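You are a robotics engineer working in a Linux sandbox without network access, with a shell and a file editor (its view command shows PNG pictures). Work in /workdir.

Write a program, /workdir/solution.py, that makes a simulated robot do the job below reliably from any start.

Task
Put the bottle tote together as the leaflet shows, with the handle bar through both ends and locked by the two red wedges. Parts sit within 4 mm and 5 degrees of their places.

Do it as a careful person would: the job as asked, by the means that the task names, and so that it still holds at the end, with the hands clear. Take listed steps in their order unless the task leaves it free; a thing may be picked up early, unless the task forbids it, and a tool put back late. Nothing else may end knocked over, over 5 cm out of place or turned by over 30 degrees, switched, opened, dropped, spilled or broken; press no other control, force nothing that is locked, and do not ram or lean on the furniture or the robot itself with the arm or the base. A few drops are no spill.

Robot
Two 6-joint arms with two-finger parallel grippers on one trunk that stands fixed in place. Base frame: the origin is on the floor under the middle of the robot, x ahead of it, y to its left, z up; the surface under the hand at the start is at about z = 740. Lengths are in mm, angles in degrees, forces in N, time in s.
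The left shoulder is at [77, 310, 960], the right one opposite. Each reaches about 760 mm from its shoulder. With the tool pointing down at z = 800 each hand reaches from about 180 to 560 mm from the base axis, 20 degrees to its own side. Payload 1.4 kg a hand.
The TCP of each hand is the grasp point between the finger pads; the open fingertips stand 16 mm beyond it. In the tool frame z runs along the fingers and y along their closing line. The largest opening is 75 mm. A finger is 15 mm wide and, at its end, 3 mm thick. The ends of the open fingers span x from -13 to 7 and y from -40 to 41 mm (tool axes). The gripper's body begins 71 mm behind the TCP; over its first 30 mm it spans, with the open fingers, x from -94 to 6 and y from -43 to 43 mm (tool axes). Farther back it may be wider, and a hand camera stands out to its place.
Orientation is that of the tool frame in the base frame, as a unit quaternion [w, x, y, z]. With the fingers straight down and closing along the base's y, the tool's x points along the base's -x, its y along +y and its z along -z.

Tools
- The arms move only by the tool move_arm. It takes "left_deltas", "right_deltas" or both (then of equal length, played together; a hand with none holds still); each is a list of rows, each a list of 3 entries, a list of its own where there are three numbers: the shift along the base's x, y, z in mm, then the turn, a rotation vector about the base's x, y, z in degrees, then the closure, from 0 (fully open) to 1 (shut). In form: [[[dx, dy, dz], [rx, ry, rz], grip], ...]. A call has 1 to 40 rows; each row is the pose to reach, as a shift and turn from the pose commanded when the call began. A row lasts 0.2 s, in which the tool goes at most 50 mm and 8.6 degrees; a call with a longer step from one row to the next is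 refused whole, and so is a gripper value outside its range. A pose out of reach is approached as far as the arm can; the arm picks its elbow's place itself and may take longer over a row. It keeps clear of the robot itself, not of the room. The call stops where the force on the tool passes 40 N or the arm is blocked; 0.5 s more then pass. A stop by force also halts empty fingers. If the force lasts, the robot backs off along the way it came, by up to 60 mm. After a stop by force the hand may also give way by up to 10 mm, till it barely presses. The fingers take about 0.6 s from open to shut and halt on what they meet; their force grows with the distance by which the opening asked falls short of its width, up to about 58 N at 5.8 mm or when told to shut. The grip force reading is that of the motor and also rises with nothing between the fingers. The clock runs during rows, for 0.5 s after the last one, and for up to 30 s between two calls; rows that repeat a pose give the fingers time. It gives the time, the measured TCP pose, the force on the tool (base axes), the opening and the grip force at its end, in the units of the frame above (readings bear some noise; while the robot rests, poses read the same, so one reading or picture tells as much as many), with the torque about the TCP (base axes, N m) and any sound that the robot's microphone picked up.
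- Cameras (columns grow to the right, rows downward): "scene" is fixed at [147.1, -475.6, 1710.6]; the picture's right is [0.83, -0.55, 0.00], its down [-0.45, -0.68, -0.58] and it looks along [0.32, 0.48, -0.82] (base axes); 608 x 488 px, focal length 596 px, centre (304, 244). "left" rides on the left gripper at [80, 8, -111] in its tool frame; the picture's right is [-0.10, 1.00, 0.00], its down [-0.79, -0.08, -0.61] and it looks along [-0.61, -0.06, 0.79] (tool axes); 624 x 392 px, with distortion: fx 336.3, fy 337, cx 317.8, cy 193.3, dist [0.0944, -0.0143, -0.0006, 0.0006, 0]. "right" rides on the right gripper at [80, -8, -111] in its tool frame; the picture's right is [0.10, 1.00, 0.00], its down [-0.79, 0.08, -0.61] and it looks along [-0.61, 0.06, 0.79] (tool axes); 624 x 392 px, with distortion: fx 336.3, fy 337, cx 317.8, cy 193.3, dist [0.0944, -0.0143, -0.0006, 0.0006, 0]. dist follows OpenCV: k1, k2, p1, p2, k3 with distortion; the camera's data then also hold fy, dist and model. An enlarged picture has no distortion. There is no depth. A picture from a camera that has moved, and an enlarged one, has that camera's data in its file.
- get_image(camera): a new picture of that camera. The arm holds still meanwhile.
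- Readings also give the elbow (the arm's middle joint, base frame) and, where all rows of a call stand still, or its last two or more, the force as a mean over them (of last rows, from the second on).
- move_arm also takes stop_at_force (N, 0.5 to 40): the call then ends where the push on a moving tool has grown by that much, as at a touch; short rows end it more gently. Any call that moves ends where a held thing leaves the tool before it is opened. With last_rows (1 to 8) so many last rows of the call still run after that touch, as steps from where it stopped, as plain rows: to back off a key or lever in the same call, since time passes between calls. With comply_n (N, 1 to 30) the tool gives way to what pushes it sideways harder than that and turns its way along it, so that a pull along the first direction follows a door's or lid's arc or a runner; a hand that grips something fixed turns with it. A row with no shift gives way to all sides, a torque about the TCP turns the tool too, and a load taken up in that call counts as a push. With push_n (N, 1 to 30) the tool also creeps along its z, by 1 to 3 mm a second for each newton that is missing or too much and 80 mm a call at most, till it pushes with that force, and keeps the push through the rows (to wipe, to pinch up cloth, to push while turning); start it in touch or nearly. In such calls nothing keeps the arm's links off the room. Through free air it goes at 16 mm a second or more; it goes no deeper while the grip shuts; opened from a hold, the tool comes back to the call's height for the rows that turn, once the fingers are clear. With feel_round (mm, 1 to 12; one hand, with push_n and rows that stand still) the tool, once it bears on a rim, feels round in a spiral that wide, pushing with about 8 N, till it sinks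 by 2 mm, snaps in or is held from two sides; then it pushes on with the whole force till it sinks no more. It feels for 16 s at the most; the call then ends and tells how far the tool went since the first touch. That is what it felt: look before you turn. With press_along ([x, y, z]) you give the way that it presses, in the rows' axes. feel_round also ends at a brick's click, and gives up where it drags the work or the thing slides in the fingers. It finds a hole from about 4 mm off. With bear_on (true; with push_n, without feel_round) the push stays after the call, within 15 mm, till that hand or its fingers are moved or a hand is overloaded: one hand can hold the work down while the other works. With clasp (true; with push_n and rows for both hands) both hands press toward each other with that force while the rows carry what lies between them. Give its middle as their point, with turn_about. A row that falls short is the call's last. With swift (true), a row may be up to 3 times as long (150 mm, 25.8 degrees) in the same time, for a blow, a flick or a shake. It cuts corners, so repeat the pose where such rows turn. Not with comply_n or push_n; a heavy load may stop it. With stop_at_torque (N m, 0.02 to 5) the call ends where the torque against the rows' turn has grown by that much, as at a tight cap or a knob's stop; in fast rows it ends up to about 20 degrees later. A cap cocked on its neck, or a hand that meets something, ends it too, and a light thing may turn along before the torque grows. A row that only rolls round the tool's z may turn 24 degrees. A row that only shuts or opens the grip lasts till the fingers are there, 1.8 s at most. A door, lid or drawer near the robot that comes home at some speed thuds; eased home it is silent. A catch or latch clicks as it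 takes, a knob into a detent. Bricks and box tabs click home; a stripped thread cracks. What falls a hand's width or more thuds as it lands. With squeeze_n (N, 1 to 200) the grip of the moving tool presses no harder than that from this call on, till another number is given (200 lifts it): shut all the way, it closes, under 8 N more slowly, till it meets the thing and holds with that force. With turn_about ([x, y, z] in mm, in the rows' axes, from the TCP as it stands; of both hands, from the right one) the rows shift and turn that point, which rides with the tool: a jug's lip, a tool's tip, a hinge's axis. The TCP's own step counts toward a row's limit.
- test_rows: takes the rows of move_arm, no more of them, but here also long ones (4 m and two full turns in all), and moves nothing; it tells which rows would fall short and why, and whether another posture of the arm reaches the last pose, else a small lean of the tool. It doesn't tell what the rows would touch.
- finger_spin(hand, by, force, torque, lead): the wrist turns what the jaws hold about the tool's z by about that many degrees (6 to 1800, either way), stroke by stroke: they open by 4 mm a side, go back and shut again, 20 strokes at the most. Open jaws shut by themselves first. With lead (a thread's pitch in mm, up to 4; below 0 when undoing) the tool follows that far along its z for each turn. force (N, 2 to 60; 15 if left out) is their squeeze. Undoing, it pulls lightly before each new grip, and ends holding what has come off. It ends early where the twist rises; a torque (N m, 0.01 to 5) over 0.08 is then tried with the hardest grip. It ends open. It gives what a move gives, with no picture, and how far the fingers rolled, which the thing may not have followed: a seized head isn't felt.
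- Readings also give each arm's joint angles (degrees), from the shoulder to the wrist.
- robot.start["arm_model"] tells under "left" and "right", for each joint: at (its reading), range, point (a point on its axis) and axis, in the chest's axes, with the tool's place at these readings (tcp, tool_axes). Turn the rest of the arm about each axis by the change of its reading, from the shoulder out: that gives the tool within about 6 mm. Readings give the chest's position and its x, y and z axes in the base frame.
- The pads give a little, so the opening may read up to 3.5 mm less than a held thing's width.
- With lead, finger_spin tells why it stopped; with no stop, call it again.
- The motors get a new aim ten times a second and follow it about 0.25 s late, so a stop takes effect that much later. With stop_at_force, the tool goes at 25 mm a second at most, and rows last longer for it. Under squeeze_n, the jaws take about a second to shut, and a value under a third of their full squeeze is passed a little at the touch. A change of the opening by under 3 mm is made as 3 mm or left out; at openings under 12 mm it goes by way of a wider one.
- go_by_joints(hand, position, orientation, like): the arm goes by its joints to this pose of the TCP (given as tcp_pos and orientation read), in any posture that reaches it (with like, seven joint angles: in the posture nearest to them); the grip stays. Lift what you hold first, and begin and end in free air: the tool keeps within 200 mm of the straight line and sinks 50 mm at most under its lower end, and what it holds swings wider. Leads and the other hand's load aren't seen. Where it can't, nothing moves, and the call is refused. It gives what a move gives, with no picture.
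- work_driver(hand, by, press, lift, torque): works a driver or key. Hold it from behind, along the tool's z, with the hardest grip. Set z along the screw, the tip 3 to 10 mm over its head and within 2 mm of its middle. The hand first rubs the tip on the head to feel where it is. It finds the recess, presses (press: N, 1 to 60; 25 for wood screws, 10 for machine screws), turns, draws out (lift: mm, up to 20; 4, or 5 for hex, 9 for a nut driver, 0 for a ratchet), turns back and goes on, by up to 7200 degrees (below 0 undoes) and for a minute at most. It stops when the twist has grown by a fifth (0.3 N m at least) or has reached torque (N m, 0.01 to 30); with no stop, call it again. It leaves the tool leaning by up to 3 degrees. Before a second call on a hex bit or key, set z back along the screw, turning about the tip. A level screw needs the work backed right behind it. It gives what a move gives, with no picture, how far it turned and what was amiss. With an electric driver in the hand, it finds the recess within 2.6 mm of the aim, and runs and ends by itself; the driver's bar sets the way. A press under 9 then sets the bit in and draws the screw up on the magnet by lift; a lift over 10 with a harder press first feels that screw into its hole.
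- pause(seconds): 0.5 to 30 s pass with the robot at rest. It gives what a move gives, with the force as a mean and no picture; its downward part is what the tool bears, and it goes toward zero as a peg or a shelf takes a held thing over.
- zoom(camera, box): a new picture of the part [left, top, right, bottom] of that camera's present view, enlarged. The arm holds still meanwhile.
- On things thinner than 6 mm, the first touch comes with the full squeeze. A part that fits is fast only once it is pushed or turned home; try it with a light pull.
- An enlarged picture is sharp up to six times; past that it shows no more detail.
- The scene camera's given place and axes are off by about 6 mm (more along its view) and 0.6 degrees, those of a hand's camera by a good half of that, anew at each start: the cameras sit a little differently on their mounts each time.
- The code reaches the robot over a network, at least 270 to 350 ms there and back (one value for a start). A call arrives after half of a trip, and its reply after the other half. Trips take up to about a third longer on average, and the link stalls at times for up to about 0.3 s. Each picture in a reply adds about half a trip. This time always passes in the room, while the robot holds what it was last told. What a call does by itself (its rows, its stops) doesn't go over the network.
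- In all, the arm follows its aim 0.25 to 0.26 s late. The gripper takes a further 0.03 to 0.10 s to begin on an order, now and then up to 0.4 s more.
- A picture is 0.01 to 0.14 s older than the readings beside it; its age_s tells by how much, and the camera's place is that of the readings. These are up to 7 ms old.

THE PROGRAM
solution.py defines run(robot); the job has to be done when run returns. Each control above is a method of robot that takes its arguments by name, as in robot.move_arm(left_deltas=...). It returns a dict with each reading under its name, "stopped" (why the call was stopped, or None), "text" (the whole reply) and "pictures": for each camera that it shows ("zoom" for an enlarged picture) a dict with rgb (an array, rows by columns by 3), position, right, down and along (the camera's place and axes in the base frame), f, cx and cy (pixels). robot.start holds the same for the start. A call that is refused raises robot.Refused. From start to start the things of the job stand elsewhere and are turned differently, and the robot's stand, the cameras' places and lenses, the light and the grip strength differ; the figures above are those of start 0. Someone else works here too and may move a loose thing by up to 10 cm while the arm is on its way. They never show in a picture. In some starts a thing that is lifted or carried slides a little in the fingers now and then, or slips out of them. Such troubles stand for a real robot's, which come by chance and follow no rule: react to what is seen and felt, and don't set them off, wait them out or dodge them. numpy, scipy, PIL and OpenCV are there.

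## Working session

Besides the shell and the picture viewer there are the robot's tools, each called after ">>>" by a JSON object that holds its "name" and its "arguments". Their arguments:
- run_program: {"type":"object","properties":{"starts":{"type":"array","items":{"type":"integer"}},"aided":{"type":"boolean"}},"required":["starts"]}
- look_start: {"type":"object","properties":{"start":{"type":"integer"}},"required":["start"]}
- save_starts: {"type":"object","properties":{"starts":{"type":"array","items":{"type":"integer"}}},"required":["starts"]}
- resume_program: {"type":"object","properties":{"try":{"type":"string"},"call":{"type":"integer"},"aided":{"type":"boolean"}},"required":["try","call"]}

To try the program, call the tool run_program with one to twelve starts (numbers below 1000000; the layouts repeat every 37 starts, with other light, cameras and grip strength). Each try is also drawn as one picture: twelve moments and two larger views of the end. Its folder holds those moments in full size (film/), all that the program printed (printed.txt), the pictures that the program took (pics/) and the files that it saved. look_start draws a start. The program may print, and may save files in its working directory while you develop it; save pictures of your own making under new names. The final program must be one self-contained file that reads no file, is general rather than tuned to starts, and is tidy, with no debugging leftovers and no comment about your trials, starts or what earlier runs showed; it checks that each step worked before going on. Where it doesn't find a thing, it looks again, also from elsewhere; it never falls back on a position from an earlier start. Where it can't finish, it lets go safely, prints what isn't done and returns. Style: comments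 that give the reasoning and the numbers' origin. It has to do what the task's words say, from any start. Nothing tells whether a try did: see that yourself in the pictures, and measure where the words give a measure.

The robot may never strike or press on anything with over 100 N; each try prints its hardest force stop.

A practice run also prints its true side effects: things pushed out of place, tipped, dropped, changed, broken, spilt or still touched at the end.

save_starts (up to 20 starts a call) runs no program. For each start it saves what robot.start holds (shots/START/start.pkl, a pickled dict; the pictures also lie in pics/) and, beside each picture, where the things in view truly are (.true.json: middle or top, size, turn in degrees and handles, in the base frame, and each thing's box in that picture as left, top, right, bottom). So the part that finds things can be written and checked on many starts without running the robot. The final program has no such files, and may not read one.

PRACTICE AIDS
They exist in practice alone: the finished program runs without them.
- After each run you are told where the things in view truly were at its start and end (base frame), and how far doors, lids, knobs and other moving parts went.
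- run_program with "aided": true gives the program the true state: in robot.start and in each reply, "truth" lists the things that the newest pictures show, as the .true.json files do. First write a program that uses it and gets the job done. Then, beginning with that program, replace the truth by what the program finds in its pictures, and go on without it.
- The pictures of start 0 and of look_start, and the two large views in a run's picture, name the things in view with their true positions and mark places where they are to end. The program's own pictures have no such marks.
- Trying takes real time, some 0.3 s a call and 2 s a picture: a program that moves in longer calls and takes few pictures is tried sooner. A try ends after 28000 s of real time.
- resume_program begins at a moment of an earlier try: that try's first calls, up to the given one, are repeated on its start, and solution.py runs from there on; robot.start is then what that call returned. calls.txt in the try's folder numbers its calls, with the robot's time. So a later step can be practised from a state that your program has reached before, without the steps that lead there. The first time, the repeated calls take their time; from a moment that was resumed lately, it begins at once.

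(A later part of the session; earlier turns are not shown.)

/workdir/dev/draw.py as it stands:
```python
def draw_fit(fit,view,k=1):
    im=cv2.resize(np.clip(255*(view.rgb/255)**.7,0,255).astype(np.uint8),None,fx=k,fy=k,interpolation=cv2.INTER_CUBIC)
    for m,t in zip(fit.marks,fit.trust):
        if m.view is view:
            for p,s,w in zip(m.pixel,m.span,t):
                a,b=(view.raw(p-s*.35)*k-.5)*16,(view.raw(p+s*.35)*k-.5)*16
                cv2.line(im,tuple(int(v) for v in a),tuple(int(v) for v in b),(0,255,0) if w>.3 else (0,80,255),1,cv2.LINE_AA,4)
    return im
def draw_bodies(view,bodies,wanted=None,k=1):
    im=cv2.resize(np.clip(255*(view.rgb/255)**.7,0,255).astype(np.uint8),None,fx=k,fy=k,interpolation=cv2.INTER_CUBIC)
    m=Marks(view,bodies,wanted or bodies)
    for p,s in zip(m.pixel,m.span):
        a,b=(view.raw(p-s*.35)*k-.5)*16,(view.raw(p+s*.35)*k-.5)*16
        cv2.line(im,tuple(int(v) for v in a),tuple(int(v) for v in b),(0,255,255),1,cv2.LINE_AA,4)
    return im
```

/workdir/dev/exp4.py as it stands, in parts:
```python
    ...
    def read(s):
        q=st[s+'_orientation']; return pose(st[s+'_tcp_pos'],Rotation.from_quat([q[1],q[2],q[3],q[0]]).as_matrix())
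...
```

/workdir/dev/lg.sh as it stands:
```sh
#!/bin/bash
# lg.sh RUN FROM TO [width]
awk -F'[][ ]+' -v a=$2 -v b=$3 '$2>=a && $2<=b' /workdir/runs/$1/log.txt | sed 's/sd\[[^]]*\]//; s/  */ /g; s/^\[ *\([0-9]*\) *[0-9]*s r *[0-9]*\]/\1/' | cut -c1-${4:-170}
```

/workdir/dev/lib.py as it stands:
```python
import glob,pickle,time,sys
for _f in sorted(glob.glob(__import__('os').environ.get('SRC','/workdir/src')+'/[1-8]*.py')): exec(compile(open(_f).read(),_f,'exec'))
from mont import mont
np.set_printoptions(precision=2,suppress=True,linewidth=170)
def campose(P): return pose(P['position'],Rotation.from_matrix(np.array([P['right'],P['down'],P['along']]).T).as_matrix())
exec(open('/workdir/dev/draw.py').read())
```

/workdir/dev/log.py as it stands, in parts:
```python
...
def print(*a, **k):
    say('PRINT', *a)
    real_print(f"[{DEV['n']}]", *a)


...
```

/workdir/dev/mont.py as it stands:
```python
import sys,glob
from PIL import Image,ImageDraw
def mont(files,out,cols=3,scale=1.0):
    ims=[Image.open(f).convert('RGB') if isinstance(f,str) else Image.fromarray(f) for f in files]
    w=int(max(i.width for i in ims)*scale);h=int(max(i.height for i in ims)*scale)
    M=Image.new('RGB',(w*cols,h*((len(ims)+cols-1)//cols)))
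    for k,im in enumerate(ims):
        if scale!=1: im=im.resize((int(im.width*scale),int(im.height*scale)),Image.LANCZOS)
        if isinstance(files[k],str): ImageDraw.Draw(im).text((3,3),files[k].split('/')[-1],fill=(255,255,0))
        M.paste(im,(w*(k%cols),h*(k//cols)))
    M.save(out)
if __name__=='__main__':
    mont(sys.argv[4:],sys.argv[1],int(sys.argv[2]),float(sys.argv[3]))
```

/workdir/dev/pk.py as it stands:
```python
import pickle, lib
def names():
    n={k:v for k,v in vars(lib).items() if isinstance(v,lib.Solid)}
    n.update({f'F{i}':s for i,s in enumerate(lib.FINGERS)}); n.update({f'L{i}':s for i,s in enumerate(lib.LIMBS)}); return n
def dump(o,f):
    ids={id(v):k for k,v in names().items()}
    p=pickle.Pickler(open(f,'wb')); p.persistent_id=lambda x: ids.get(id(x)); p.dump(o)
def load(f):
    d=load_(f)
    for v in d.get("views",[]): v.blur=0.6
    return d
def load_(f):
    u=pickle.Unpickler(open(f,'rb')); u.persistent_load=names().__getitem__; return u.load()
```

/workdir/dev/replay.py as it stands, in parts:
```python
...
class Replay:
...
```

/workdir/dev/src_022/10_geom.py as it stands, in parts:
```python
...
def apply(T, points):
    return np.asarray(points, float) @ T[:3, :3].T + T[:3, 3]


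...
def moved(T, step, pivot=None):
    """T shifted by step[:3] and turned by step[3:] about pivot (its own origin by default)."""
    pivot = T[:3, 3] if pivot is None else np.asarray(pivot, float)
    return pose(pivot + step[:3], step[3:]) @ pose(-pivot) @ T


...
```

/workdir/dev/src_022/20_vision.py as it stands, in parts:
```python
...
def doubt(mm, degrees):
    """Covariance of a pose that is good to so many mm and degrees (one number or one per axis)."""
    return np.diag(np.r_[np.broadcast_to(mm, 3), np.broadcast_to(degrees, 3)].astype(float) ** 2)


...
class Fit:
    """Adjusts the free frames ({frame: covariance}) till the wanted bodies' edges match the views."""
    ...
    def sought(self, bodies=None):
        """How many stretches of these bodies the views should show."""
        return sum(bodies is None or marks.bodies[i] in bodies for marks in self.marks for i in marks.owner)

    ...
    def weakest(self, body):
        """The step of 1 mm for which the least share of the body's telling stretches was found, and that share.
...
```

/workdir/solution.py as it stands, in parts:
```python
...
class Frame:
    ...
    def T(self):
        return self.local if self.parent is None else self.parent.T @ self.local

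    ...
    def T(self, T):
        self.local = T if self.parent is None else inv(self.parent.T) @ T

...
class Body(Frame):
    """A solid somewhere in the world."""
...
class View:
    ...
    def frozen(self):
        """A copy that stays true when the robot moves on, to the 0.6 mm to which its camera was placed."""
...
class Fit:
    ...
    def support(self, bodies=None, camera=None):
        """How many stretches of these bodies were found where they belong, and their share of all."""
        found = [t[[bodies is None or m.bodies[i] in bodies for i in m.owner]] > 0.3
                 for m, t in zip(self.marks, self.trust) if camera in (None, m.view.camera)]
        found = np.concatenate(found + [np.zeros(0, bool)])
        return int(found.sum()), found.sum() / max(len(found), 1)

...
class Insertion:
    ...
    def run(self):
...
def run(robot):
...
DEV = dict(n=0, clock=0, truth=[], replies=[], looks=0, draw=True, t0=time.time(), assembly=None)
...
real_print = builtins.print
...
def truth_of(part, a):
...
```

View /workdir/runs/022_start80/L160.jpg

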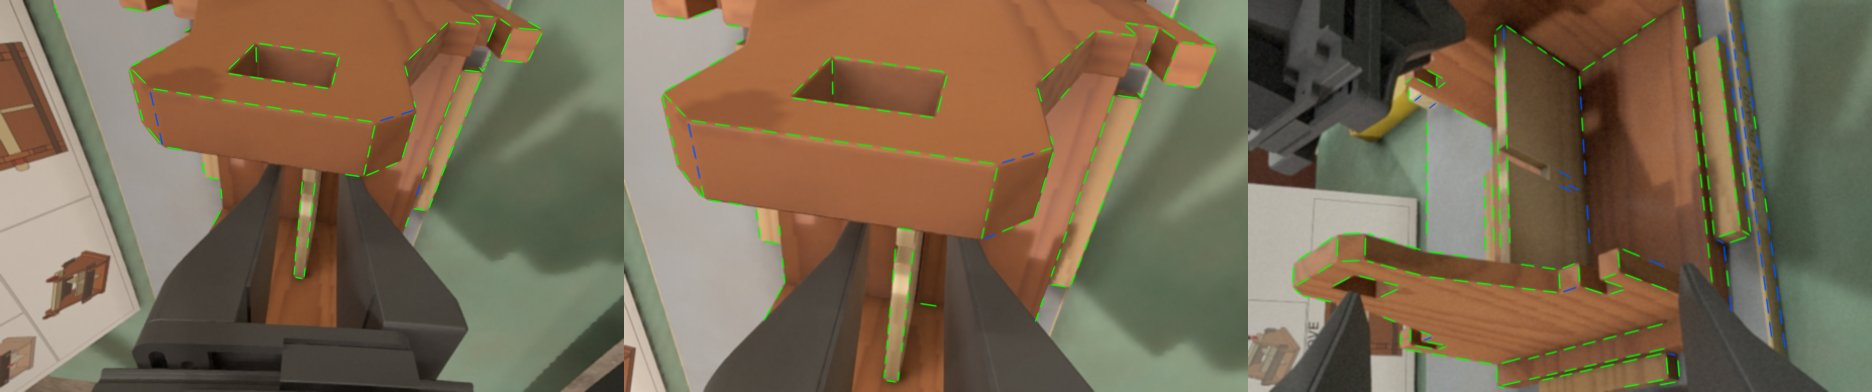

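```bash
cd /workdir && cat dev/t52.py dev/t53.py dev/t48.py dev/t50.py; sed -n 1,250p src/20_vision.py
```

```text
"""Replays a try with its own solution.py and stores the inputs of each thorough seek of a held part: t52.py RUN TO"""
import sys,os,types,glob,pickle
run_,stop=sys.argv[1],int(sys.argv[2])
lib=types.ModuleType('lib'); sys.modules['lib']=lib; lib.__dict__.update(glob=glob,pickle=pickle,sys=sys)
exec(compile(open(f'/workdir/runs/{run_}/solution.py').read(),'sol','exec'),lib.__dict__)
from replay import *
import pk
R=Replay('/workdir/runs/'+run_,stop); os.makedirs('/tmp/held',exist_ok=True); os.makedirs('/tmp/rp'+run_,exist_ok=True); os.chdir('/tmp/rp'+run_); DEV['draw']=False
o=lib.seek
def seek(part,spread,views,bodies,loose=None,thorough=False):
    before=part.local; r=o(part,spread,views,bodies,loose,thorough)
    if thorough and loose:
        vs=[v.frozen() for v in views]
        for v in vs: v.picture=None
        tool=part.parent and part.parent.T
        pk.dump(dict(views=vs,bodies=[Body(b.name,b.solid,b.T) for b in bodies if b is not part],solid=part.solid,before=tool@before if part.parent else before,after=part.T,tool=tool,
                     spread=spread,support=r.support([part]),truth=truth_of(part,DEV['assembly'])),f'/tmp/held/{run_}_{R.k}.pk')
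        real_print(R.k,part.name,[v.camera.name for v in views],r.support([part]),flush=True)
    return r
lib.seek=seek
try: lib.run(R)
except Done: pass
"""The whole seek on stored looks, from a false belief (held parts) or as they were."""
from lib import *
import pk
rng=np.random.default_rng(1)
def off(solid,A,B): return min(np.abs(apply(A,solid.corners)-apply(B@pose(turn=t*Z),solid.corners)).max() for t in (0,180))
for f in sorted(glob.glob(f'/tmp/held/{sys.argv[2]}.pk')):
    d=pk.load(f)
    if sys.argv[1]=='slid' and (d['tool'] is None or len({v.camera.name for v in d['views']}-{'scene'})<2): continue
    hand=None if d['tool'] is None else Frame(d['tool']); part=Body('p',d['solid'],np.eye(4),hand); part.T=d['before']
    for v in d['views']:
        v.blur=0.3
        if hand and np.linalg.norm((inv(hand.T)@v.camera.T)[:3,3]-(80,0,-111))<20: v.camera.ride_on(hand)
    if sys.argv[1]=='slid' and 'start47' not in f:
        pads=hand.T@pose(6*Z); part.T=moved(d['after'],np.r_[pads[:3,:3]@(rng.normal(size=3)*(1,0,1))*d['solid'].radius/4,pads[:3,1]*rng.uniform(-40,40)],pads[:3,3])
    o=off(d['solid'],part.T,d['after']); t=time.time(); fit=seek(part,d['spread'],d['views'],d['bodies']+[part],None,True); n,s=fit.support([part])
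    e=off(d['solid'],part.T,d['after'])
    if sys.argv[1]=='slid' or e>3: print(f[19:-3],round(d['solid'].radius),'off %.0f -> %.0f'%(o,e),n,'%.2f'%s,'%.0fs'%(time.time()-t), (part.centre-apply(d['after'],part.pivot)).round(),np.degrees(part.T[:2,2]).round(),d['truth'][:24] if e>3 else '',flush=True)
"""Replays a try with its own solution.py and stores the inputs of each spot call: t48.py RUN FROM TO"""
import sys,os,types,glob,pickle
run_,lo,stop=sys.argv[1],int(sys.argv[2]),int(sys.argv[3])
lib=types.ModuleType('lib'); sys.modules['lib']=lib; lib.__dict__.update(glob=glob,pickle=pickle,sys=sys)
exec(compile(open(f'/workdir/runs/{run_}/solution.py').read(),'sol','exec'),lib.__dict__)
from replay import *
import pk
R=Replay('/workdir/runs/'+run_,stop); os.makedirs('/tmp/spots',exist_ok=True); os.makedirs('/tmp/rp',exist_ok=True); os.chdir('/tmp/rp'); DEV['draw']=False
o=Bench.spot
def spot(self,part,views,*a):
    before=part.T; bodies=[Body(b.name,b.solid,b.T) for b in self.bodies]; r=o(self,part,views,*a)
    if R.k>=lo: pk.dump(dict(views=views,bodies=bodies,solid=part.solid,before=before,after=part.T,ok=r,truth=R.log[R.k][2].get('truth'),trunk=self.trunk.T),f'/tmp/spots/{run_}_{R.k}.pk'); real_print(R.k,part.name,r,flush=True)
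    return r
Bench.spot=spot
try: lib.run(R)
except Done: pass
"""Runs spot on stored inputs."""
from lib import *
import pk,types
for f in sys.argv[1:]:
    d=pk.load(f if '/' in f else f'/tmp/spots/{f}.pk'); part=Body('p',d['solid'],d['before']); part.lost=True
    B=types.SimpleNamespace(bodies=d['bodies']); B.shown=lambda p,fit: Bench.shown(B,p,fit)
    t=time.time(); r=Bench.spot(B,part,d['views'],0.72); print(f,r,'lost',part.lost,part.centre,part.T[:3,0],'was',d['ok'],apply(d['after'],part.pivot),'%.0fs'%(time.time()-t),flush=True)
# ---------------------------------------------------------------------------
# Seeing.  The edges of the modelled bodies are projected into the pictures and
# the poses of cameras and parts are adjusted till they lie on the real edges.
# ---------------------------------------------------------------------------

# Hue of each material as (log red/green, log blue/green), which shading and shadows
# hardly change, and how far it strays.
HUES = {"cherry": (0.69, -0.51, 0.23), "walnut": (0.34, -0.26, 0.17), "pine": (0.26, -0.47, 0.17),
        "red": (1.1, -0.43, 0.3), "oak": (0.39, -0.51, 0.17), "board": (0.03, -0.06, 0.17),
        "table": (-0.2, -0.29, 0.15), "robot": (0.03, -0.07, 0.17), None: (0.15, -0.2, 0.65)}


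def hue(rgb):
    # The offset keeps the grain of dark pixels from turning into colour; the square undoes the cameras'
    # flattening of bright tones.
    logs = np.log(rgb + 8.0) + 0.65 * (rgb / 255) ** 2
    return logs[..., (0, 2)] - logs[..., 1:2]


def looks_of(bodies, which):
    return np.array([HUES[body.solid.material] for body in bodies] + [HUES[None]])[which]


class Camera(Frame):
    def __init__(self, name, T, parent=None, picture=None):
        super().__init__(T, parent)
        self.name, self.tint = name, np.zeros(2)
        self.whole = picture and View(self, picture)

    def window(self, points):
        """The box of the picture's shape that takes in the points; None if their middle is out of sight."""
        view = self.whole
        pixels, depth = view.project(points)
        if depth.min() < 20 or not view.shows(pixels.mean(0), 10):
            return None
        low, high = np.clip(view.raw(pixels).min(0), 0, view.size), np.clip(view.raw(pixels).max(0), 0, view.size)
        half = view.size / 2 * np.clip(((high - low) / view.size).max(), 1 / 6, 1)  # sharp up to six times
        middle = np.clip((low + high) / 2, half, view.size - half)
        return [int(edge) for edge in np.r_[middle - half, middle + half]]


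class View:
    """One picture of a camera.  Pixels are those of an ideal pinhole; the lens is undone on reading."""

    blur = 0.2  # mm by which the parts' eased corners shift their edges

    def __init__(self, camera, picture, screens=()):
        self.picture = picture
        self.screens = list(screens)  # the robot's own bodies, which may be in the way
        self.camera, self.f, self.fy = camera, picture["f"], picture.get("fy", picture["f"])
        self.middle = np.array([picture["cx"], picture["cy"]])
        self.lens = picture.get("dist")
        self.rgb = cv2.GaussianBlur(picture["rgb"].astype(np.float32), (0, 0), 0.7)
        self.size = np.array(self.rgb.shape[1::-1])

    def frozen(self):
        """A copy that stays true when the robot moves on, to the 0.6 mm to which its camera was placed."""
        view = copy.copy(self)
        view.blur = 0.6
        view.camera = Camera(self.camera.name, self.camera.T)
        view.camera.tint = self.camera.tint
        view.screens = [Body(body.name, body.solid, body.T) for body in self.screens]
        return view

    def project(self, points):
        seen = apply(inv(self.camera.T), points)
        return self.middle + self.f * seen[..., :2] / np.maximum(seen[..., 2:], 1e-6), seen[..., 2]

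    def rays(self, pixels):
        """Directions of the pixels, scaled to a depth of one."""
        flat = (np.reshape(pixels, (-1, 2)) - self.middle) / self.f
        return np.c_[flat, np.ones(len(flat))] @ self.camera.T[:3, :3].T

    def raw(self, pixels):
        """Where the pixels lie in the picture as taken (OpenCV's lens model)."""
        if self.lens is None:
            return pixels
        x, y = np.moveaxis(np.clip((pixels - self.middle) / self.f, -1.3, 1.3), -1, 0)
        k1, k2, p1, p2, k3 = self.lens[:5]
        r2 = x * x + y * y
        swell = 1 + r2 * (k1 + r2 * (k2 + r2 * k3))
        return self.middle + np.stack([self.f * (x * swell + 2 * p1 * x * y + p2 * (r2 + 2 * x * x)),
                                       self.fy * (y * swell + 2 * p2 * x * y + p1 * (r2 + 2 * y * y))], -1)

    def shows(self, pixels, border=4):
        raw = self.raw(pixels)
        return ((raw > border) & (raw < self.size - border)).all(-1)

    def colours(self, pixels):
        grid = (self.raw(pixels).reshape(len(pixels), -1, 2) - 0.5).astype(np.float32)
        return cv2.remap(self.rgb, grid, None, cv2.INTER_LINEAR,
                         borderMode=cv2.BORDER_REPLICATE).reshape(*pixels.shape[:-1], 3)


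class Marks:
    """Short stretches of the bodies' edges that a view should show, and the edges found near them."""

    LENGTH = 22  # px: long enough to average out grain, short enough to stand a few degrees of turn
    KEPT = 6     # candidate edges per stretch
    EASING = 0.58  # mm: the radius to which the parts' edges are rounded, as measured in enlarged pictures

    def __init__(self, view, bodies, wanted):
        self.view, self.bodies = view, bodies + view.screens
        bodies = self.bodies
        chosen = [body.solid.edges[:None if body in wanted else 0] for body in bodies]
        ends, edge = self._cut(np.concatenate([apply(body.T, edges) for body, edges in zip(bodies, chosen)]))
        owner = np.repeat(np.arange(len(bodies)), list(map(len, chosen)))[edge]
        mitre = np.concatenate([body.solid.mitres[:len(edges)] @ body.T[:3, :3].T for body, edges in zip(bodies, chosen)])[edge]
        pixels, depth = view.project(ends)
        span = pixels[:, 1] - pixels[:, 0]
        across = unit(span[:, ::-1] * (-1, 1))
        # Rays on both sides of a stretch, near both of its ends, tell whether it shows and between what.
        probes = (pixels.mean(1)[:, None, None] + np.array([-0.35, 0.35])[:, None, None] * span[:, None, None]
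                  + np.array([-1.2, 1.2])[:, None] * across[:, None, None])
        reach, which, normal = cast(view.camera.T[:3, 3], view.rays(probes), bodies)
        reach, which, normal = reach.reshape(-1, 2, 2), which.reshape(-1, 2, 2), normal.reshape(-1, 2, 2, 3)
        own_depth = depth @ np.array([[0.85, 0.15], [0.15, 0.85]])
        slack = (1 + 5 * own_depth / view.f)[..., None]
        gap = reach - own_depth[..., None]
        shown = ((gap > -slack).all((1, 2)) & ((gap < slack) & (which == owner[:, None, None])).any(2).all(1)
                 & (which[:, 0] == which[:, 1]).all(1))
        # Between like faces of one material there is next to nothing to see.
        looks = looks_of(bodies, which[:, 0])
        alike = (looks[:, 0] == looks[:, 1]).all(1)
        shown &= ~(alike & ((normal[:, 0, 0] * normal[:, 0, 1]).sum(1) > 0.9))
        self.owner, self.point, self.looks = owner[shown], ends.mean(1)[shown], looks[shown]
        self.pixel, self.span, self.across = pixels.mean(1)[shown], span[shown], across[shown]
        self.depth, self.alike = depth.mean(1)[shown], alike[shown]
        # push: px across the stretch per mm of its shift in the world.
        flat = (self.pixel - view.middle) / view.f
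        self.push = np.c_[self.across, -(self.across * flat).sum(1)] @ view.camera.T[:3, :3].T * (view.f / self.depth)[:, None]
        self.scale = np.linalg.norm(self.push, axis=1)
        # A rounded edge shows where the line of sight grazes it or, between two visible faces, at its middle.
        mitre = mitre[shown]
        out = (mitre * unit(self.push)).sum(1)
        seen = np.where(np.abs(out) > 1, np.sign(out), (unit(mitre) * unit(self.push)).sum(1))
        self.pixel += self.across * (self.EASING * (seen - out) * self.scale)[:, None]

    def _cut(self, edges):
        pixels, depth = self.view.project(edges)
        length = np.linalg.norm(edges[:, 1] - edges[:, 0], axis=1)
        apparent = np.where(depth.min(1) > 30, np.linalg.norm(pixels[:, 1] - pixels[:, 0], axis=1), 1e4)
        count = np.clip(np.round(apparent / self.LENGTH), 1, np.maximum(length // 3, 1)).astype(int)
        edge = np.repeat(np.arange(len(edges)), count)
        start = np.arange(len(edge)) - np.repeat(np.cumsum(count) - count, count)
        share = (start[:, None] + np.array([0.06, 0.94])) / count[edge, None]
        ends = edges[edge, :1] + share[..., None] * (edges[edge, 1:] - edges[edge, :1])
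        pixels, depth = self.view.project(ends)
        kept = self.view.shows(pixels).all(1) & (depth > 30).all(1) & (np.linalg.norm(pixels[:, 1] - pixels[:, 0], axis=1) > 4)
        return ends[kept], edge[kept]

    def slopes(self, frames):
        """How far each stretch moves across itself (px) per mm and degree of each frame's step."""
        columns = []
        for frame in frames:
            carried = np.array([body.rides_on(frame) for body in self.bodies], float)[self.owner]
            sign = (carried - self.view.camera.rides_on(frame))[:, None]
            columns += [sign * self.push, sign * np.radians(np.cross(self.point - frame.centre, self.push))]
        return np.hstack(columns)

    def search(self, radii):
        """Find the colour steps within so many px of each stretch, and rate them by contrast and hue."""
        offsets = np.arange(-radii.max() - 4, radii.max() + 5.0)
        pixels = (self.pixel[:, None, None] + offsets[:, None, None] * self.across[:, None, None]
                  + np.linspace(-0.45, 0.45, 9)[:, None] * self.span[:, None, None])
        profile = self.view.colours(pixels).mean(2)
        step = np.linalg.norm(profile[:, 2:] - profile[:, :-2], axis=2)
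        before, here, after = step[:, 2:-4], step[:, 3:-3], step[:, 4:-2]
        sides = np.stack([profile[:, :-8] + profile[:, 1:-7] + profile[:, 2:-6],
                          profile[:, 6:-2] + profile[:, 7:-1] + profile[:, 8:]], 2) / 3
        contrast = here / (profile[:, 4:-4].mean(2) + 25)
        hues = hue(sides) - self.view.camera.tint
        astray = (np.linalg.norm(hues - self.looks[:, None, :, :2], axis=3) / self.looks[:, None, :, 2]) ** 2
        merit = contrast ** 2 / (contrast ** 2 + 0.12 ** 2) / (1 + astray ** 2 / 2).prod(2)
        merit *= (here > before) & (here >= after) & self.view.shows(pixels[:, 4:-4, 4], 3)
        merit *= np.abs(offsets[4:-4]) <= radii[:, None]
        place = offsets[4:-4] + np.clip((before - after) / (2 * (before - 2 * here + after) - 1e-9), -0.5, 0.5)
        best = np.argsort(-merit, axis=1)[:, :self.KEPT]
        self.sides = np.take_along_axis(sides, best[..., None, None], 1)
        return np.take_along_axis(place, best, 1), np.take_along_axis(merit, best, 1)


def agree(slopes, places, merits, spread, noise, tries):
    """The step of the frames on which most stretches agree, by trial of many guided guesses.

    A guess takes a few stretches one after another, draws for each one of the edges that are still
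    possible, and narrows its own uncertainty by it (a Kalman update)."""
    count = len(spread)
    mean, cover = np.zeros((tries, count)), np.tile(spread, (tries, 1, 1))
    chance = merits.max(1) ** 2 / (merits.sum(1) + 0.3) + 1e-6
    each = np.arange(tries)
    for _ in range(2 * count + 4):
        # Of a handful of stretches, the one that is still least foreseeable tells the most.
        offer = RANDOM.choice(len(slopes), (tries, 3), p=chance / chance.sum())
        doubt = ((slopes[offer] @ cover) * slopes[offer]).sum(2) / noise[offer] ** 2
        pick = offer[each, doubt.argmax(1)]
        row = slopes[pick]
        gain = (cover @ row[..., None])[..., 0]
        variance = (gain * row).sum(1) + noise[pick] ** 2
        miss = places[pick] - (row * mean).sum(1)[:, None]
        odds = np.c_[merits[pick] * np.exp(-miss ** 2 / (2 * variance[:, None])), np.full(tries, 0.04)]
        drawn = (odds.cumsum(1) < RANDOM.random((tries, 1)) * odds.sum(1, keepdims=True)).sum(1)
        taken = (drawn < miss.shape[1]) / variance
        mean += gain * (taken * miss[each, np.minimum(drawn, miss.shape[1] - 1)])[:, None]
        cover -= gain[:, :, None] * gain[:, None] * taken[:, None, None]
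    mean[0] = 0

    def score(steps):
        miss = (places - (steps @ slopes.T)[..., None]) / noise[:, None]
        fit = (merits * np.maximum(1 - miss ** 2 / 4, 0)).max(2)
        return np.log1p(fit / 0.25).sum(1) - (steps @ inv(spread) * steps).sum(1)

    leaders = mean[np.argsort(-score(mean))[:8]]
    leaders = np.array([settle(slopes, places, merits, spread, noise, s, np.zeros(count))[0] for s in leaders])
    return leaders[score(leaders).argmax()]


def settle(slopes, places, merits, spread, noise, step, expected):
    """Robust least squares on the nearest good edge of each stretch, starting from step."""
    stiffness = inv(spread)
    each = np.arange(len(slopes))
    for _ in range(6):
        miss = (places - (slopes @ step)[:, None]) / noise[:, None]
        trust = merits / (merits + 0.15) * np.maximum(1 - miss ** 2 / 9, 0) ** 2
        best = trust.argmax(1)
        # Neighbouring stretches err together, so each counts as a third of a measurement.
        weighted = slopes.T * trust[each, best] / (3 * noise ** 2)
        cover = inv(weighted @ slopes + stiffness)
        step = cover @ (weighted @ places[each, best] + stiffness @ expected)
    return step, cover, trust[each, best], best


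def doubt(mm, degrees):
    """Covariance of a pose that is good to so many mm and degrees (one number or one per axis)."""
    return np.diag(np.r_[np.broadcast_to(mm, 3), np.broadcast_to(degrees, 3)].astype(float) ** 2)


def doubt_about(T, cover, pivot):
    """A covariance that is given in the axes of T and about its origin, for steps about pivot instead."""
    R = T[:3, :3]
    carry = np.block([[R, np.radians(np.cross(R.T, pivot - T[:3, 3])).T], [np.zeros((3, 3)), R]])
    return carry @ cover @ carry.T


def placement(picture):
    """The camera's pose in the robot's frame, as the picture's data give it."""
    axes = np.array([picture["right"], picture["down"], picture["along"]]).T
    return pose(picture["position"], Rotation.from_matrix(axes).as_matrix())
```

```bash
cd /workdir && cat > dev/t56.py <<'E'
"""Replays a try with its own solution.py and stores the inputs of every seek from call FROM: t56.py RUN FROM TO"""
import sys,os,types,glob,pickle
run_,lo,stop=sys.argv[1],int(sys.argv[2]),int(sys.argv[3])
lib=types.ModuleType('lib'); sys.modules['lib']=lib; lib.__dict__.update(glob=glob,pickle=pickle,sys=sys)
exec(compile(open(f'/workdir/runs/{run_}/solution.py').read(),'sol','exec'),lib.__dict__)
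from replay import *
import pk
R=Replay('/workdir/runs/'+run_,stop); os.makedirs('/tmp/seeks',exist_ok=True); os.makedirs('/tmp/rp'+run_,exist_ok=True); os.chdir('/tmp/rp'+run_); DEV['draw']=False
o=lib.seek
def seek(part,spread,views,bodies,loose=None,thorough=False):
    before=part.T; r=o(part,spread,views,bodies,loose,thorough)
    if R.k>=lo:
        vs=[v.frozen() for v in views]
        for v,w in zip(vs,views): v.picture=None; v.blur=max(w.blur,0.3)
        pk.dump(dict(views=vs,bodies=[Body(b.name,b.solid,b.T) for b in bodies if b is not part],solid=part.solid,before=before,after=part.T,
                     spread=spread,support=r.support([part]),truth=truth_of(part,DEV['assembly'])),f'/tmp/seeks/{run_}_{R.k}.pk')
        real_print(R.k,part.name,[v.camera.name for v in views],r.support([part]),r.score,before[2,2],part.T[2,2],flush=True)
    return r
lib.seek=seek
try: lib.run(R)
except Done: pass
E
time OMP_NUM_THREADS=1 python3 dev/t56.py 022_start80 140 184 2>&1 | tail -20
```

```text
[75] the part slipped out of the fingers
[94] (injected slide)
140 long divider ['right', 'right', 'left', 'left'] (73, np.float64(0.9358974358974359)) 66.66702120867697 0.9759447781054951 0.9730260801104594
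143 long divider ['right', 'left'] (43, np.float64(0.8958333333333334)) 37.17823562308222 0.9759279474198422 0.9767108689984485
146 long divider ['right', 'left'] (28, np.float64(0.8484848484848485)) 22.27240232252126 0.993737105205244 0.9937837362701245
149 long divider ['right', 'left'] (26, np.float64(1.0)) 25.35545612139467 0.9946254643010284 0.9947579477374007
152 long divider ['right', 'left'] (26, np.float64(1.0)) 25.633936692412977 0.9948223912237341 0.9949310795441303
160 long divider ['right', 'right', 'left'] (50, np.float64(0.9259259259259259)) 32.20836639132773 0.9950813906304331 -0.9999693363788371
167 long divider ['left', 'right', 'scene'] (43, np.float64(0.9772727272727273)) 41.64121094273863 -0.9997222234177753 -0.9996675229893749
[167] there is no grasp that gets the long divider to its place
174 long divider ['left', 'right', 'scene'] (42, np.float64(0.9545454545454546)) 39.7864178873383 -0.999282602364495 -0.9992533314475954
[174] there is no grasp that gets the long divider to its place
183 long divider ['left', 'right', 'scene'] (61, np.float64(0.9682539682539683)) 58.8258979320874 -0.9993522891335215 -0.9993709941220718
[183] there is no grasp that gets the long divider to its place
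real	2m23.478s
user	2m20.459s
sys	0m1.433s
```

```bash
cd /workdir && cat > dev/t57.py <<'E'
"""Scores of a stored seek's result and of the same pose flipped."""
from lib import *
import pk
for f in sorted(glob.glob(f'/tmp/seeks/{sys.argv[1]}.pk')):
    d=pk.load(f); part=Body('p',d['solid'],d['after']); out=[]
    for roll in (0,180):
        T=d['after']; part.T=moved(T,np.r_[0,0,0,roll*T[:3,0]],apply(T,part.pivot))
        fit=Fit(d['views'],d['bodies']+[part],{part:doubt(1.5,1)},[part]); n,s=fit.support([part])
        out.append('z%+.0f %d/%d w%.2f score %d'%(part.T[2,2],n,fit.sought([part]),fit.weakest(part)[1],2*n-fit.sought([part])))
    print(f[11:],*out,sep=' | ')
E
cd dev && OMP_NUM_THREADS=1 python3 t57.py '022_start80*' 2>&1 || true; cat lib.py | head -20
```

```text
022_start80_140.pk | z+1 78/79 w0.98 score 77 | z-1 69/76 w0.52 score 62
022_start80_143.pk | z+1 46/48 w0.91 score 44 | z-1 42/46 w0.66 score 38
022_start80_146.pk | z+1 30/33 w0.80 score 27 | z-1 24/34 w0.39 score 14
022_start80_149.pk | z+1 27/27 w1.00 score 27 | z-1 19/23 w0.40 score 15
022_start80_152.pk | z+1 27/27 w1.00 score 27 | z-1 18/23 w0.40 score 13
022_start80_160.pk | z-1 50/54 w0.50 score 46 | z+1 57/57 w1.00 score 57
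022_start80_167.pk | z-1 43/44 w0.94 score 42 | z+1 51/52 w0.82 score 50
022_start80_174.pk | z-1 42/44 w0.80 score 40 | z+1 49/50 w0.84 score 48
022_start80_183.pk | z-1 61/63 w0.84 score 59 | z+1 69/69 w1.00 score 69
import glob,pickle,time,sys
for _f in sorted(glob.glob(__import__('os').environ.get('SRC','/workdir/src')+'/[1-8]*.py')): exec(compile(open(_f).read(),_f,'exec'))
from mont import mont
np.set_printoptions(precision=2,suppress=True,linewidth=170)
def campose(P): return pose(P['position'],Rotation.from_matrix(np.array([P['right'],P['down'],P['along']]).T).as_matrix())
exec(open('/workdir/dev/draw.py').read())
```

```bash
cd /workdir/dev && cat > t58.py <<'E'
"""Prints each attempt of a stored seek."""
from lib import *
import pk
d=pk.load(f'/tmp/seeks/{sys.argv[1]}.pk'); part=Body('p',d['solid'],d['before'])
print('before',part.centre,part.T[:3,2],np.sqrt(np.diag(d['spread'])))
O=Fit
class Fit(O):
    def __init__(s,*a,**k):
        O.__init__(s,*a,**k); print(' ',s.support([part])[0],s.sought([part]),'w%.2f'%s.weakest(part)[1],part.centre,np.degrees(part.T[:3,2]))
for k in range(4):
    part.T=d['before']; print('try'); seek(part,d['spread'],d['views'],d['bodies']+[part])
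E
OMP_NUM_THREADS=1 python3 t58.py 022_start80_160
```

```text
before [-3.51 -0.57 48.43] [-0.1 -0.   1. ] [1.5 1.5 2.  2.  2.  2. ]
try
try
try
try
```

```bash
cd /workdir/dev && sed -i 's/^for k in range(4):/import lib; lib.Fit=Fit\nfor k in range(4):/' t58.py && OMP_NUM_THREADS=1 python3 t58.py 022_start80_160
```

```text
before [-3.51 -0.57 48.43] [-0.1 -0.   1. ] [1.5 1.5 2.  2.  2.  2. ]
try
  50 60 w0.60 [-0.52  0.49 50.2 ] [-2.54  1.48 57.22]
  58 61 w0.88 [-0.7  -0.58 48.01] [ 1.15  0.39 57.28]
  58 61 w0.88 [-0.7  -0.58 48.01] [ 1.15  0.39 57.28]
  52 61 w0.68 [ 0.25  0.44 50.27] [-3.68  1.64 57.15]
  57 61 w0.61 [-0.81 -0.54 47.96] [ 1.37  0.36 57.28]
try
  50 60 w0.60 [-0.52  0.49 50.2 ] [-2.54  1.49 57.22]
  58 61 w0.88 [-0.7  -0.58 48.01] [ 1.15  0.39 57.28]
  59 61 w0.94 [-0.69 -0.62 48.  ] [ 1.15  0.38 57.28]
  50 61 w0.58 [-0.08  0.86 50.66] [-3.66  1.81 57.15]
  52 61 w0.68 [ 0.26  0.44 50.27] [-3.69  1.64 57.15]
try
  50 60 w0.60 [-0.52  0.49 50.2 ] [-2.54  1.49 57.22]
  58 61 w0.88 [-0.7  -0.58 48.01] [ 1.15  0.4  57.28]
  59 61 w0.94 [-0.69 -0.62 48.  ] [ 1.15  0.38 57.28]
  57 61 w0.61 [-0.81 -0.54 47.96] [ 1.37  0.36 57.28]
  50 61 w0.58 [-0.02  0.79 50.61] [-3.69  1.79 57.15]
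try
  50 60 w0.60 [-0.52  0.49 50.2 ] [-2.54  1.49 57.22]
  59 61 w0.94 [-0.69 -0.62 48.  ] [ 1.16  0.38 57.28]
  57 61 w0.61 [-0.68 -0.57 48.01] [ 1.12  0.39 57.28]
  50 61 w0.58 [-0.04  0.82 50.63] [-3.68  1.79 57.15]
  57 61 w0.61 [-0.81 -0.54 47.96] [ 1.37  0.36 57.28]
```

```bash
cd /workdir && cat > dev/t59.py <<'E'
"""Replays a try with its own solution.py and prints the attempts of the seek at a call: t59.py RUN CALL"""
import sys,os,types,glob,pickle
run_,at=sys.argv[1],int(sys.argv[2])
lib=types.ModuleType('lib'); sys.modules['lib']=lib; lib.__dict__.update(glob=glob,pickle=pickle,sys=sys)
exec(compile(open(f'/workdir/runs/{run_}/solution.py').read(),'sol','exec'),lib.__dict__)
from replay import *
R=Replay('/workdir/runs/'+run_,at+1); os.makedirs('/tmp/rp'+run_,exist_ok=True); os.chdir('/tmp/rp'+run_); DEV['draw']=False
o=lib.seek; O=lib.Fit
def seek(part,spread,views,bodies,loose=None,thorough=False):
    class F(O):
        def __init__(s,*a,**k):
            O.__init__(s,*a,**k); real_print(' ',s.support([part])[0],s.sought([part]),'all',s.support(),'w%.2f'%s.weakest(part)[1],part.centre,np.degrees(part.T[:3,2]),flush=True)
    if R.k==at: lib.Fit=F; real_print({f.side:np.sqrt(np.diag(c)) for f,c in (loose or {}).items()})
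    try: return o(part,spread,views,bodies,loose,thorough)
    finally: lib.Fit=O
lib.seek=seek
try: lib.run(R)
except Done: pass
E
time OMP_NUM_THREADS=1 python3 dev/t59.py 022_start80 160 2>&1 | tail -40
```

```text
[75] the part slipped out of the fingers
[94] (injected slide)
{'right': array([0.4, 0.3, 0.5, 0.2, 0.1, 0.2]), 'left': array([0.6, 0.5, 0.7, 0.1, 0.1, 0.1])}
  40 60 all (406, np.float64(0.8268839103869654)) w0.35 [-1.6  1.2 50.6] [-1.5  0.7 57.3]
  44 61 all (409, np.float64(0.8313008130081301)) w0.36 [ 0.4 -0.5 49. ] [-1.9  1.3 57.2]
  39 60 all (406, np.float64(0.8268839103869654)) w0.40 [ 0.  0. 50.] [-2.9  1.8 57.2]
  41 61 all (406, np.float64(0.8252032520325203)) w0.35 [ 0.1 -0.3 49.7] [-2.7  1.9 57.2]
  44 61 all (409, np.float64(0.8313008130081301)) w0.36 [ 0.5 -0.6 48.8] [-1.8  1.1 57.3]
  50 54 all (416, np.float64(0.859504132231405)) w0.50 [ 0.5  0.2 47.9] [  0.4  -0.3 -57.3]
  45 50 all (411, np.float64(0.8544698544698545)) w0.29 [ 0.3 -6.6 48. ] [  0.2  -0.2 -57.3]
  47 53 all (412, np.float64(0.8530020703933747)) w0.30 [ 0.4  6.9 48. ] [  0.3  -0.3 -57.3]
  41 48 all (407, np.float64(0.8496868475991649)) w0.24 [  0.3 -14.1  48. ] [  0.2  -0.2 -57.3]
  43 55 all (407, np.float64(0.8374485596707819)) w0.15 [ 0.4 14.  48. ] [  0.3  -0.2 -57.3]
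  42 47 all (408, np.float64(0.8517745302713987)) w0.23 [  0.4 -20.5  48. ] [  0.4  -0.1 -57.3]
  40 51 all (402, np.float64(0.8392484342379958)) w0.19 [ 0.5 20.8 48. ] [  0.4  -0.4 -57.3]
  40 49 all (407, np.float64(0.8443983402489627)) w0.23 [  0.4 -26.3  48.2] [  0.7  -0.3 -57.3]
  36 50 all (398, np.float64(0.8308977035490606)) w0.13 [ 0.6 28.4 47.8] [  0.3  -0.2 -57.3]
  40 52 all (406, np.float64(0.8388429752066116)) w0.19 [  0.2 -38.1  48.1] [  0.2  -0.2 -57.3]
  37 53 all (393, np.float64(0.8273684210526315)) w0.22 [ 0.4 37.  47.8] [  0.1  -0.3 -57.3]
  45 64 all (409, np.float64(0.839835728952772)) w0.33 [ 1.7  4.1 50.9] [  6.7  -1.2 -56.9]
  47 53 all (411, np.float64(0.8634453781512605)) w0.31 [-4.2 -1.9 48.4] [ -6.5   0.  -56.9]
  23 52 all (396, np.float64(0.8048780487804879)) w0.17 [ 8.   7.4 51. ] [ 15.9  -3.1 -55. ]
  38 52 all (402, np.float64(0.8463157894736842)) w0.19 [-9.1 -5.9 47.8] [-14.7   0.4 -55.4]
  24 56 all (397, np.float64(0.7971887550200804)) w0.06 [11.7 10.8 53.7] [ 23.6  -4.4 -52. ]
  25 54 all (389, np.float64(0.8155136268343816)) w0.17 [-12.6  -9.1  48.4] [-23.1   3.2 -52.3]
real	2m0.194s
user	1m58.226s
sys	0m1.289s
```

```bash
cd /workdir && dev/lg.sh 022_start74 38 75 330 | head -40; sed -n 1,135p src/10_geom.py
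```

```text
38 look l:46/0.90 s:157/0.88 | far end 50/0.93 w0.81 [-15.6 254.8 129.6] yaw -0.1 up [ 0. -0.4] ERR [ 0.4 -0.2 -0.4] yaw -0.1 truetilt 0
38 lifted far end bottom 36.0
38 INJECTED SLIDE of far end [ -0. -0.1 58.9 -0.1 -18.3 -0. ]
38 end PUT left far end cost 3.2 act 0.0 at [-34. -1. 96.] z [0.67, -0.01, -0.74] x [-0.7 -0. -0.7] open 28 back 60.0
39 !! stopped in row 29 (left hand): the arm was blocked; the commanded pose is now the measured one clock: 130.1 | left_tcp_pos: [456.4, 32.4, 928.8] | left_orientation: [0.362, 0.098, 0.885, 0.277] | left_force: [0.4, -1.7, -0.7] | left_mean force: [1.55, 13.48, 7.62] | left_torque: [0.03, -0.02, 0.0] | left_opening: 11.5 | le
39 PRINT the left arm was stopped: stopped in row 29 (left hand): the arm was blocked; the commanded pose is now the measured one
40 watcher [ -51.8 -347.8 252.9]
44 look l:28/0.35 r:78/0.35 s:38/0.20 | far end 118/0.69 w0.31 [-10.2 63.7 120.2] yaw 6.7 up [ 9.4 -31. ] ERR [-0.2 -0.3 1.2] yaw -0.3 truetilt 34
44 end PUT left far end cost 2.2 act 0.0 at [-18. 0. 154.] z [0.81, 0.02, -0.58] x [-0.6 -0. -0.8] open 28 back 60.0
46 !! stopped in row 16 (left hand): the arm was blocked; the commanded pose is now the measured one clock: 171.0 | left_tcp_pos: [436.6, 29.6, 941.0] | left_orientation: [0.376, 0.113, 0.881, 0.265] | left_force: [0.8, -1.4, -1.2] | left_mean force: [-5.6, 12.33, 7.65] | left_torque: [-0.03, -0.01, 0.03] | left_opening: 11.5 | 
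46 PRINT the left arm was stopped: stopped in row 16 (left hand): the arm was blocked; the commanded pose is now the measured one
47 watcher [-224.5 -275.1 210.8]
51 look l:18/0.23 r:148/0.39 s:33/0.18 | far end 125/0.73 w0.22 [-25.5 58.4 133.9] yaw 4.7 up [ 6.7 -30.8] ERR [-1.5 1.4 1.9] yaw -0.3 truetilt 33
51 end PUT left far end cost 5.2 act 0.0 at [-19. 0. 150.] z [0.8, 0.0, -0.59] x [-0.6 0. -0.8] open 28 back 60.0
53 !! stopped in row 10 (left hand): the arm was blocked; the commanded pose is now the measured one clock: 201.5 | left_tcp_pos: [436.9, 28.9, 943.2] | left_orientation: [0.376, 0.121, 0.879, 0.268] | left_force: [1.4, -0.9, -1.6] | left_mean force: [-4.99, 10.22, 8.91] | left_torque: [-0.01, 0.01, 0.0] | left_opening: 11.5 | l
53 PRINT the left arm was stopped: stopped in row 10 (left hand): the arm was blocked; the commanded pose is now the measured one
54 watcher [-326.9 -189. 217. ]
58 look l:19/0.22 r:120/0.40 s:29/0.16 | far end 97/0.63 w0.19 [-25.5 57.1 138.6] yaw 4.7 up [ 6.4 -31.1] ERR [-1.5 1.1 5.6] yaw -0.3 truetilt 33
58 end PUT left far end cost 8.2 act 0.0 at [-19. -0. 147.] z [0.81, -0.0, -0.59] x [-0.6 0. -0.8] open 28 back 60.0
60 !! stopped in row 10 (left hand): the arm was blocked; the commanded pose is now the measured one clock: 236.3 | left_tcp_pos: [443.1, 26.2, 945.2] | left_orientation: [0.39, 0.111, 0.876, 0.26] | left_force: [1.6, -1.6, -2.0] | left_mean force: [-5.52, 12.42, 9.01] | left_torque: [-0.01, 0.01, 0.04] | left_opening: 11.5 | le
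60 PRINT the left arm was stopped: stopped in row 10 (left hand): the arm was blocked; the commanded pose is now the measured one
61 watcher [ 36.4 -242.9 395.2]
65 look l:21/0.31 r:60/0.19 s:38/0.20 | far end 101/0.67 w0.29 [-19.6 55.4 136.1] yaw 5.0 up [ 7. -30.] ERR [-0.6 0.4 0.1] yaw 0.0 truetilt 32
65 end PASS right far end cost 1.9 act 0.0 at [ 19. 0. 107.] z [-0.94, -0.0, -0.34] x [ 0.3 0. -0.9] open 28 back 60.0
68 PRINT the left arm didn't get where it was sent
69 watcher [-415.1 -43.2 226.9]
73 look l:21/0.17 r:113/0.41 s:30/0.19 | far end 90/0.82 w0.38 [-157.7 77.5 186.5] yaw -53.2 up [ 28.1 -22.9] ERR [ 0.3 -0.5 9.5] yaw -0.2 truetilt 39
73 end PUT left far end cost 2.1 act 0.0 at [ -9. -1. 143.] z [0.99, -0.01, -0.16] x [-0.2 0. -1. ] open 28 back 60.0
import copy
from collections import Counter
from contextlib import contextmanager, suppress
from functools import cached_property, reduce
from itertools import product, takewhile

import cv2
import numpy as np
from numpy.linalg import inv
from scipy.linalg import block_diag, eigh
from scipy.sparse.csgraph import dijkstra
from scipy.spatial import ConvexHull
from scipy.spatial.transform import Rotation

# ---------------------------------------------------------------------------
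# Poses and solids.  Lengths in mm, angles in degrees, poses as 4 x 4 matrices.
# ---------------------------------------------------------------------------

X, Y, Z = np.eye(3)
RANDOM = np.random.default_rng(0)


def unit(v):
    return v / np.maximum(np.linalg.norm(v, axis=-1, keepdims=True), 1e-12)


def pose(at=(0, 0, 0), turn=(0, 0, 0)):
    """A pose from a position and a rotation vector or matrix."""
    T = np.eye(4)
    turn = np.asarray(turn, float)
    T[:3, :3] = turn if turn.ndim == 2 else Rotation.from_rotvec(turn, degrees=True).as_matrix()
    T[:3, 3] = at
    return T


def apply(T, points):
    return np.asarray(points, float) @ T[:3, :3].T + T[:3, 3]


def turn_of(T):
    return Rotation.from_matrix(T[:3, :3]).as_rotvec(degrees=True)


def moved(T, step, pivot=None):
    """T shifted by step[:3] and turned by step[3:] about pivot (its own origin by default)."""
    pivot = T[:3, 3] if pivot is None else np.asarray(pivot, float)
    return pose(pivot + step[:3], step[3:]) @ pose(-pivot) @ T


def shifted(T, by):
    return pose(by) @ T


def step_between(A, B, pivot=None):
    """The step for which moved(A, step, pivot) is B."""
    pivot = A[:3, 3] if pivot is None else np.asarray(pivot, float)
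    D = B @ inv(A)
    return np.r_[apply(D, pivot) - pivot, turn_of(D)]


def between(A, B, count):
    """count evenly spaced poses on the straight way from A to B, B being the last."""
    step = step_between(A, B)
    return [moved(A, step * (k + 1) / count) for k in range(count)]


def box(xs, ys, zs):
    return np.array([(x, y, z) for x in xs for y in ys for z in zs], float)


def slab(outline, thickness):
    """A convex outline in the x-z plane, made into a plate."""
    return np.array([(x, y, z) for x, z in outline for y in (-thickness / 2, thickness / 2)], float)


def both(*pieces, flip=(-1, 1, 1)):
    """The pieces and their mirror images."""
    return list(pieces) + [piece * flip for piece in pieces]


class Solid:
    """A union of convex pieces, each given by its corners, all of one material."""

    def __init__(self, pieces, material, outlined=True):
        self.pieces, self.material = pieces, material
        self.corners = np.vstack(pieces)
        self.centre = (self.corners.min(0) + self.corners.max(0)) / 2
        self.size = np.ptp(self.corners, axis=0)
        self.long_axis = np.eye(3)[self.size.argmax()]
        self.radius = np.linalg.norm(self.corners - self.centre, axis=1).max()
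        faces = [np.unique(ConvexHull(piece).equations.round(6), axis=0) for piece in pieces]
        # Distances are reckoned from planes; those of a box around each piece keep them fair beyond sharp edges.
        boxes = [np.c_[np.r_[np.eye(3), -np.eye(3)], np.r_[-piece.max(0), piece.min(0)]].round(6) for piece in pieces]
        planes = [np.unique(np.vstack(pair) + 0.0, axis=0) for pair in zip(faces, boxes)]
        most = max(map(len, planes))
        self.planes = np.array([np.vstack([p] + [p[:1]] * (most - len(p))) for p in planes])
        lines = [line for piece, f in zip(pieces, faces) for line in self._hull_edges(piece, f)]
        self.skin = np.unique(np.vstack([np.linspace(a, b, 2 + int(np.linalg.norm(b - a) / 9))
                                         for a, b, _ in lines]).round(1), axis=0)
        filling = self.centre + self.size * (RANDOM.random((3000, 3)) - 0.5)
        self.filling = filling[self.distance(filling) < -0.5]
        self.weight = self.size.prod() * len(self.filling) / len(filling) * 6e-6  # N, as wood of 0.6 g/cm3
        edges = [run for line in lines for run in self._creases(*line)] if outlined else []
        edges = np.unique(np.reshape(edges, (-1, 3, 3)).round(2), axis=0)
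        self.edges, self.mitres = edges[:, :2], edges[:, 2]

    @staticmethod
    def _hull_edges(piece, faces):
        """Each edge's two ends and its mitre: how the edge would shift if both of its faces moved out by 1."""
        on = np.abs(piece @ faces[:, :3].T + faces[:, 3]) < 0.01
        piece, on = piece[on.sum(1) >= 3], on[on.sum(1) >= 3]
        return [[*sorted((piece[i], piece[j]), key=tuple), np.linalg.pinv(faces[on[i] & on[j], :3], 1e-3).sum(1)]
                for i in range(len(piece)) for j in range(i)
                if (on[i] & on[j]).sum() >= 2 and np.abs(piece[i] - piece[j]).max() > 0.01]

    def _creases(self, a, b, mitre):
        """The stretches of a piece's edge that are edges of the whole solid, not seams in a face."""
        along = unit(b - a)
        u = unit(np.cross(along, (0.3, 0.5, 0.8)))
        angles = np.arange(24)[:, None] * np.pi / 12
        ring = 0.1 * (np.cos(angles) * u + np.sin(angles) * np.cross(along, u))
        stops = np.linspace(a, b, 2 + min(int(np.linalg.norm(b - a) * 2), 230))
        inside = (self.distance(((stops[1:] + stops[:-1]) / 2)[:, None] + ring) < 1e-4).sum(1)
        bounds = np.flatnonzero(np.diff(np.r_[0, ~np.isin(inside, (12, 24)), 0])).reshape(-1, 2)
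        return [[*stops[run], mitre * (inside[run.sum() // 2] < 12)]  # a hollow edge has no mitre
                for run in bounds if np.linalg.norm(np.diff(stops[run], axis=0)) > 2]

    def distance(self, points):
        """How far points lie outside (at the least); negative inside."""
        heights = self.planes[..., :3] @ points.reshape(-1, 3).T + self.planes[..., 3:]
        return heights.max(1).min(0).reshape(points.shape[:-1])

    def hit(self, origin, rays):
        """For each ray, the multiple of it at which it enters the solid, and the normal there."""
        normals = self.planes[..., :3]
```

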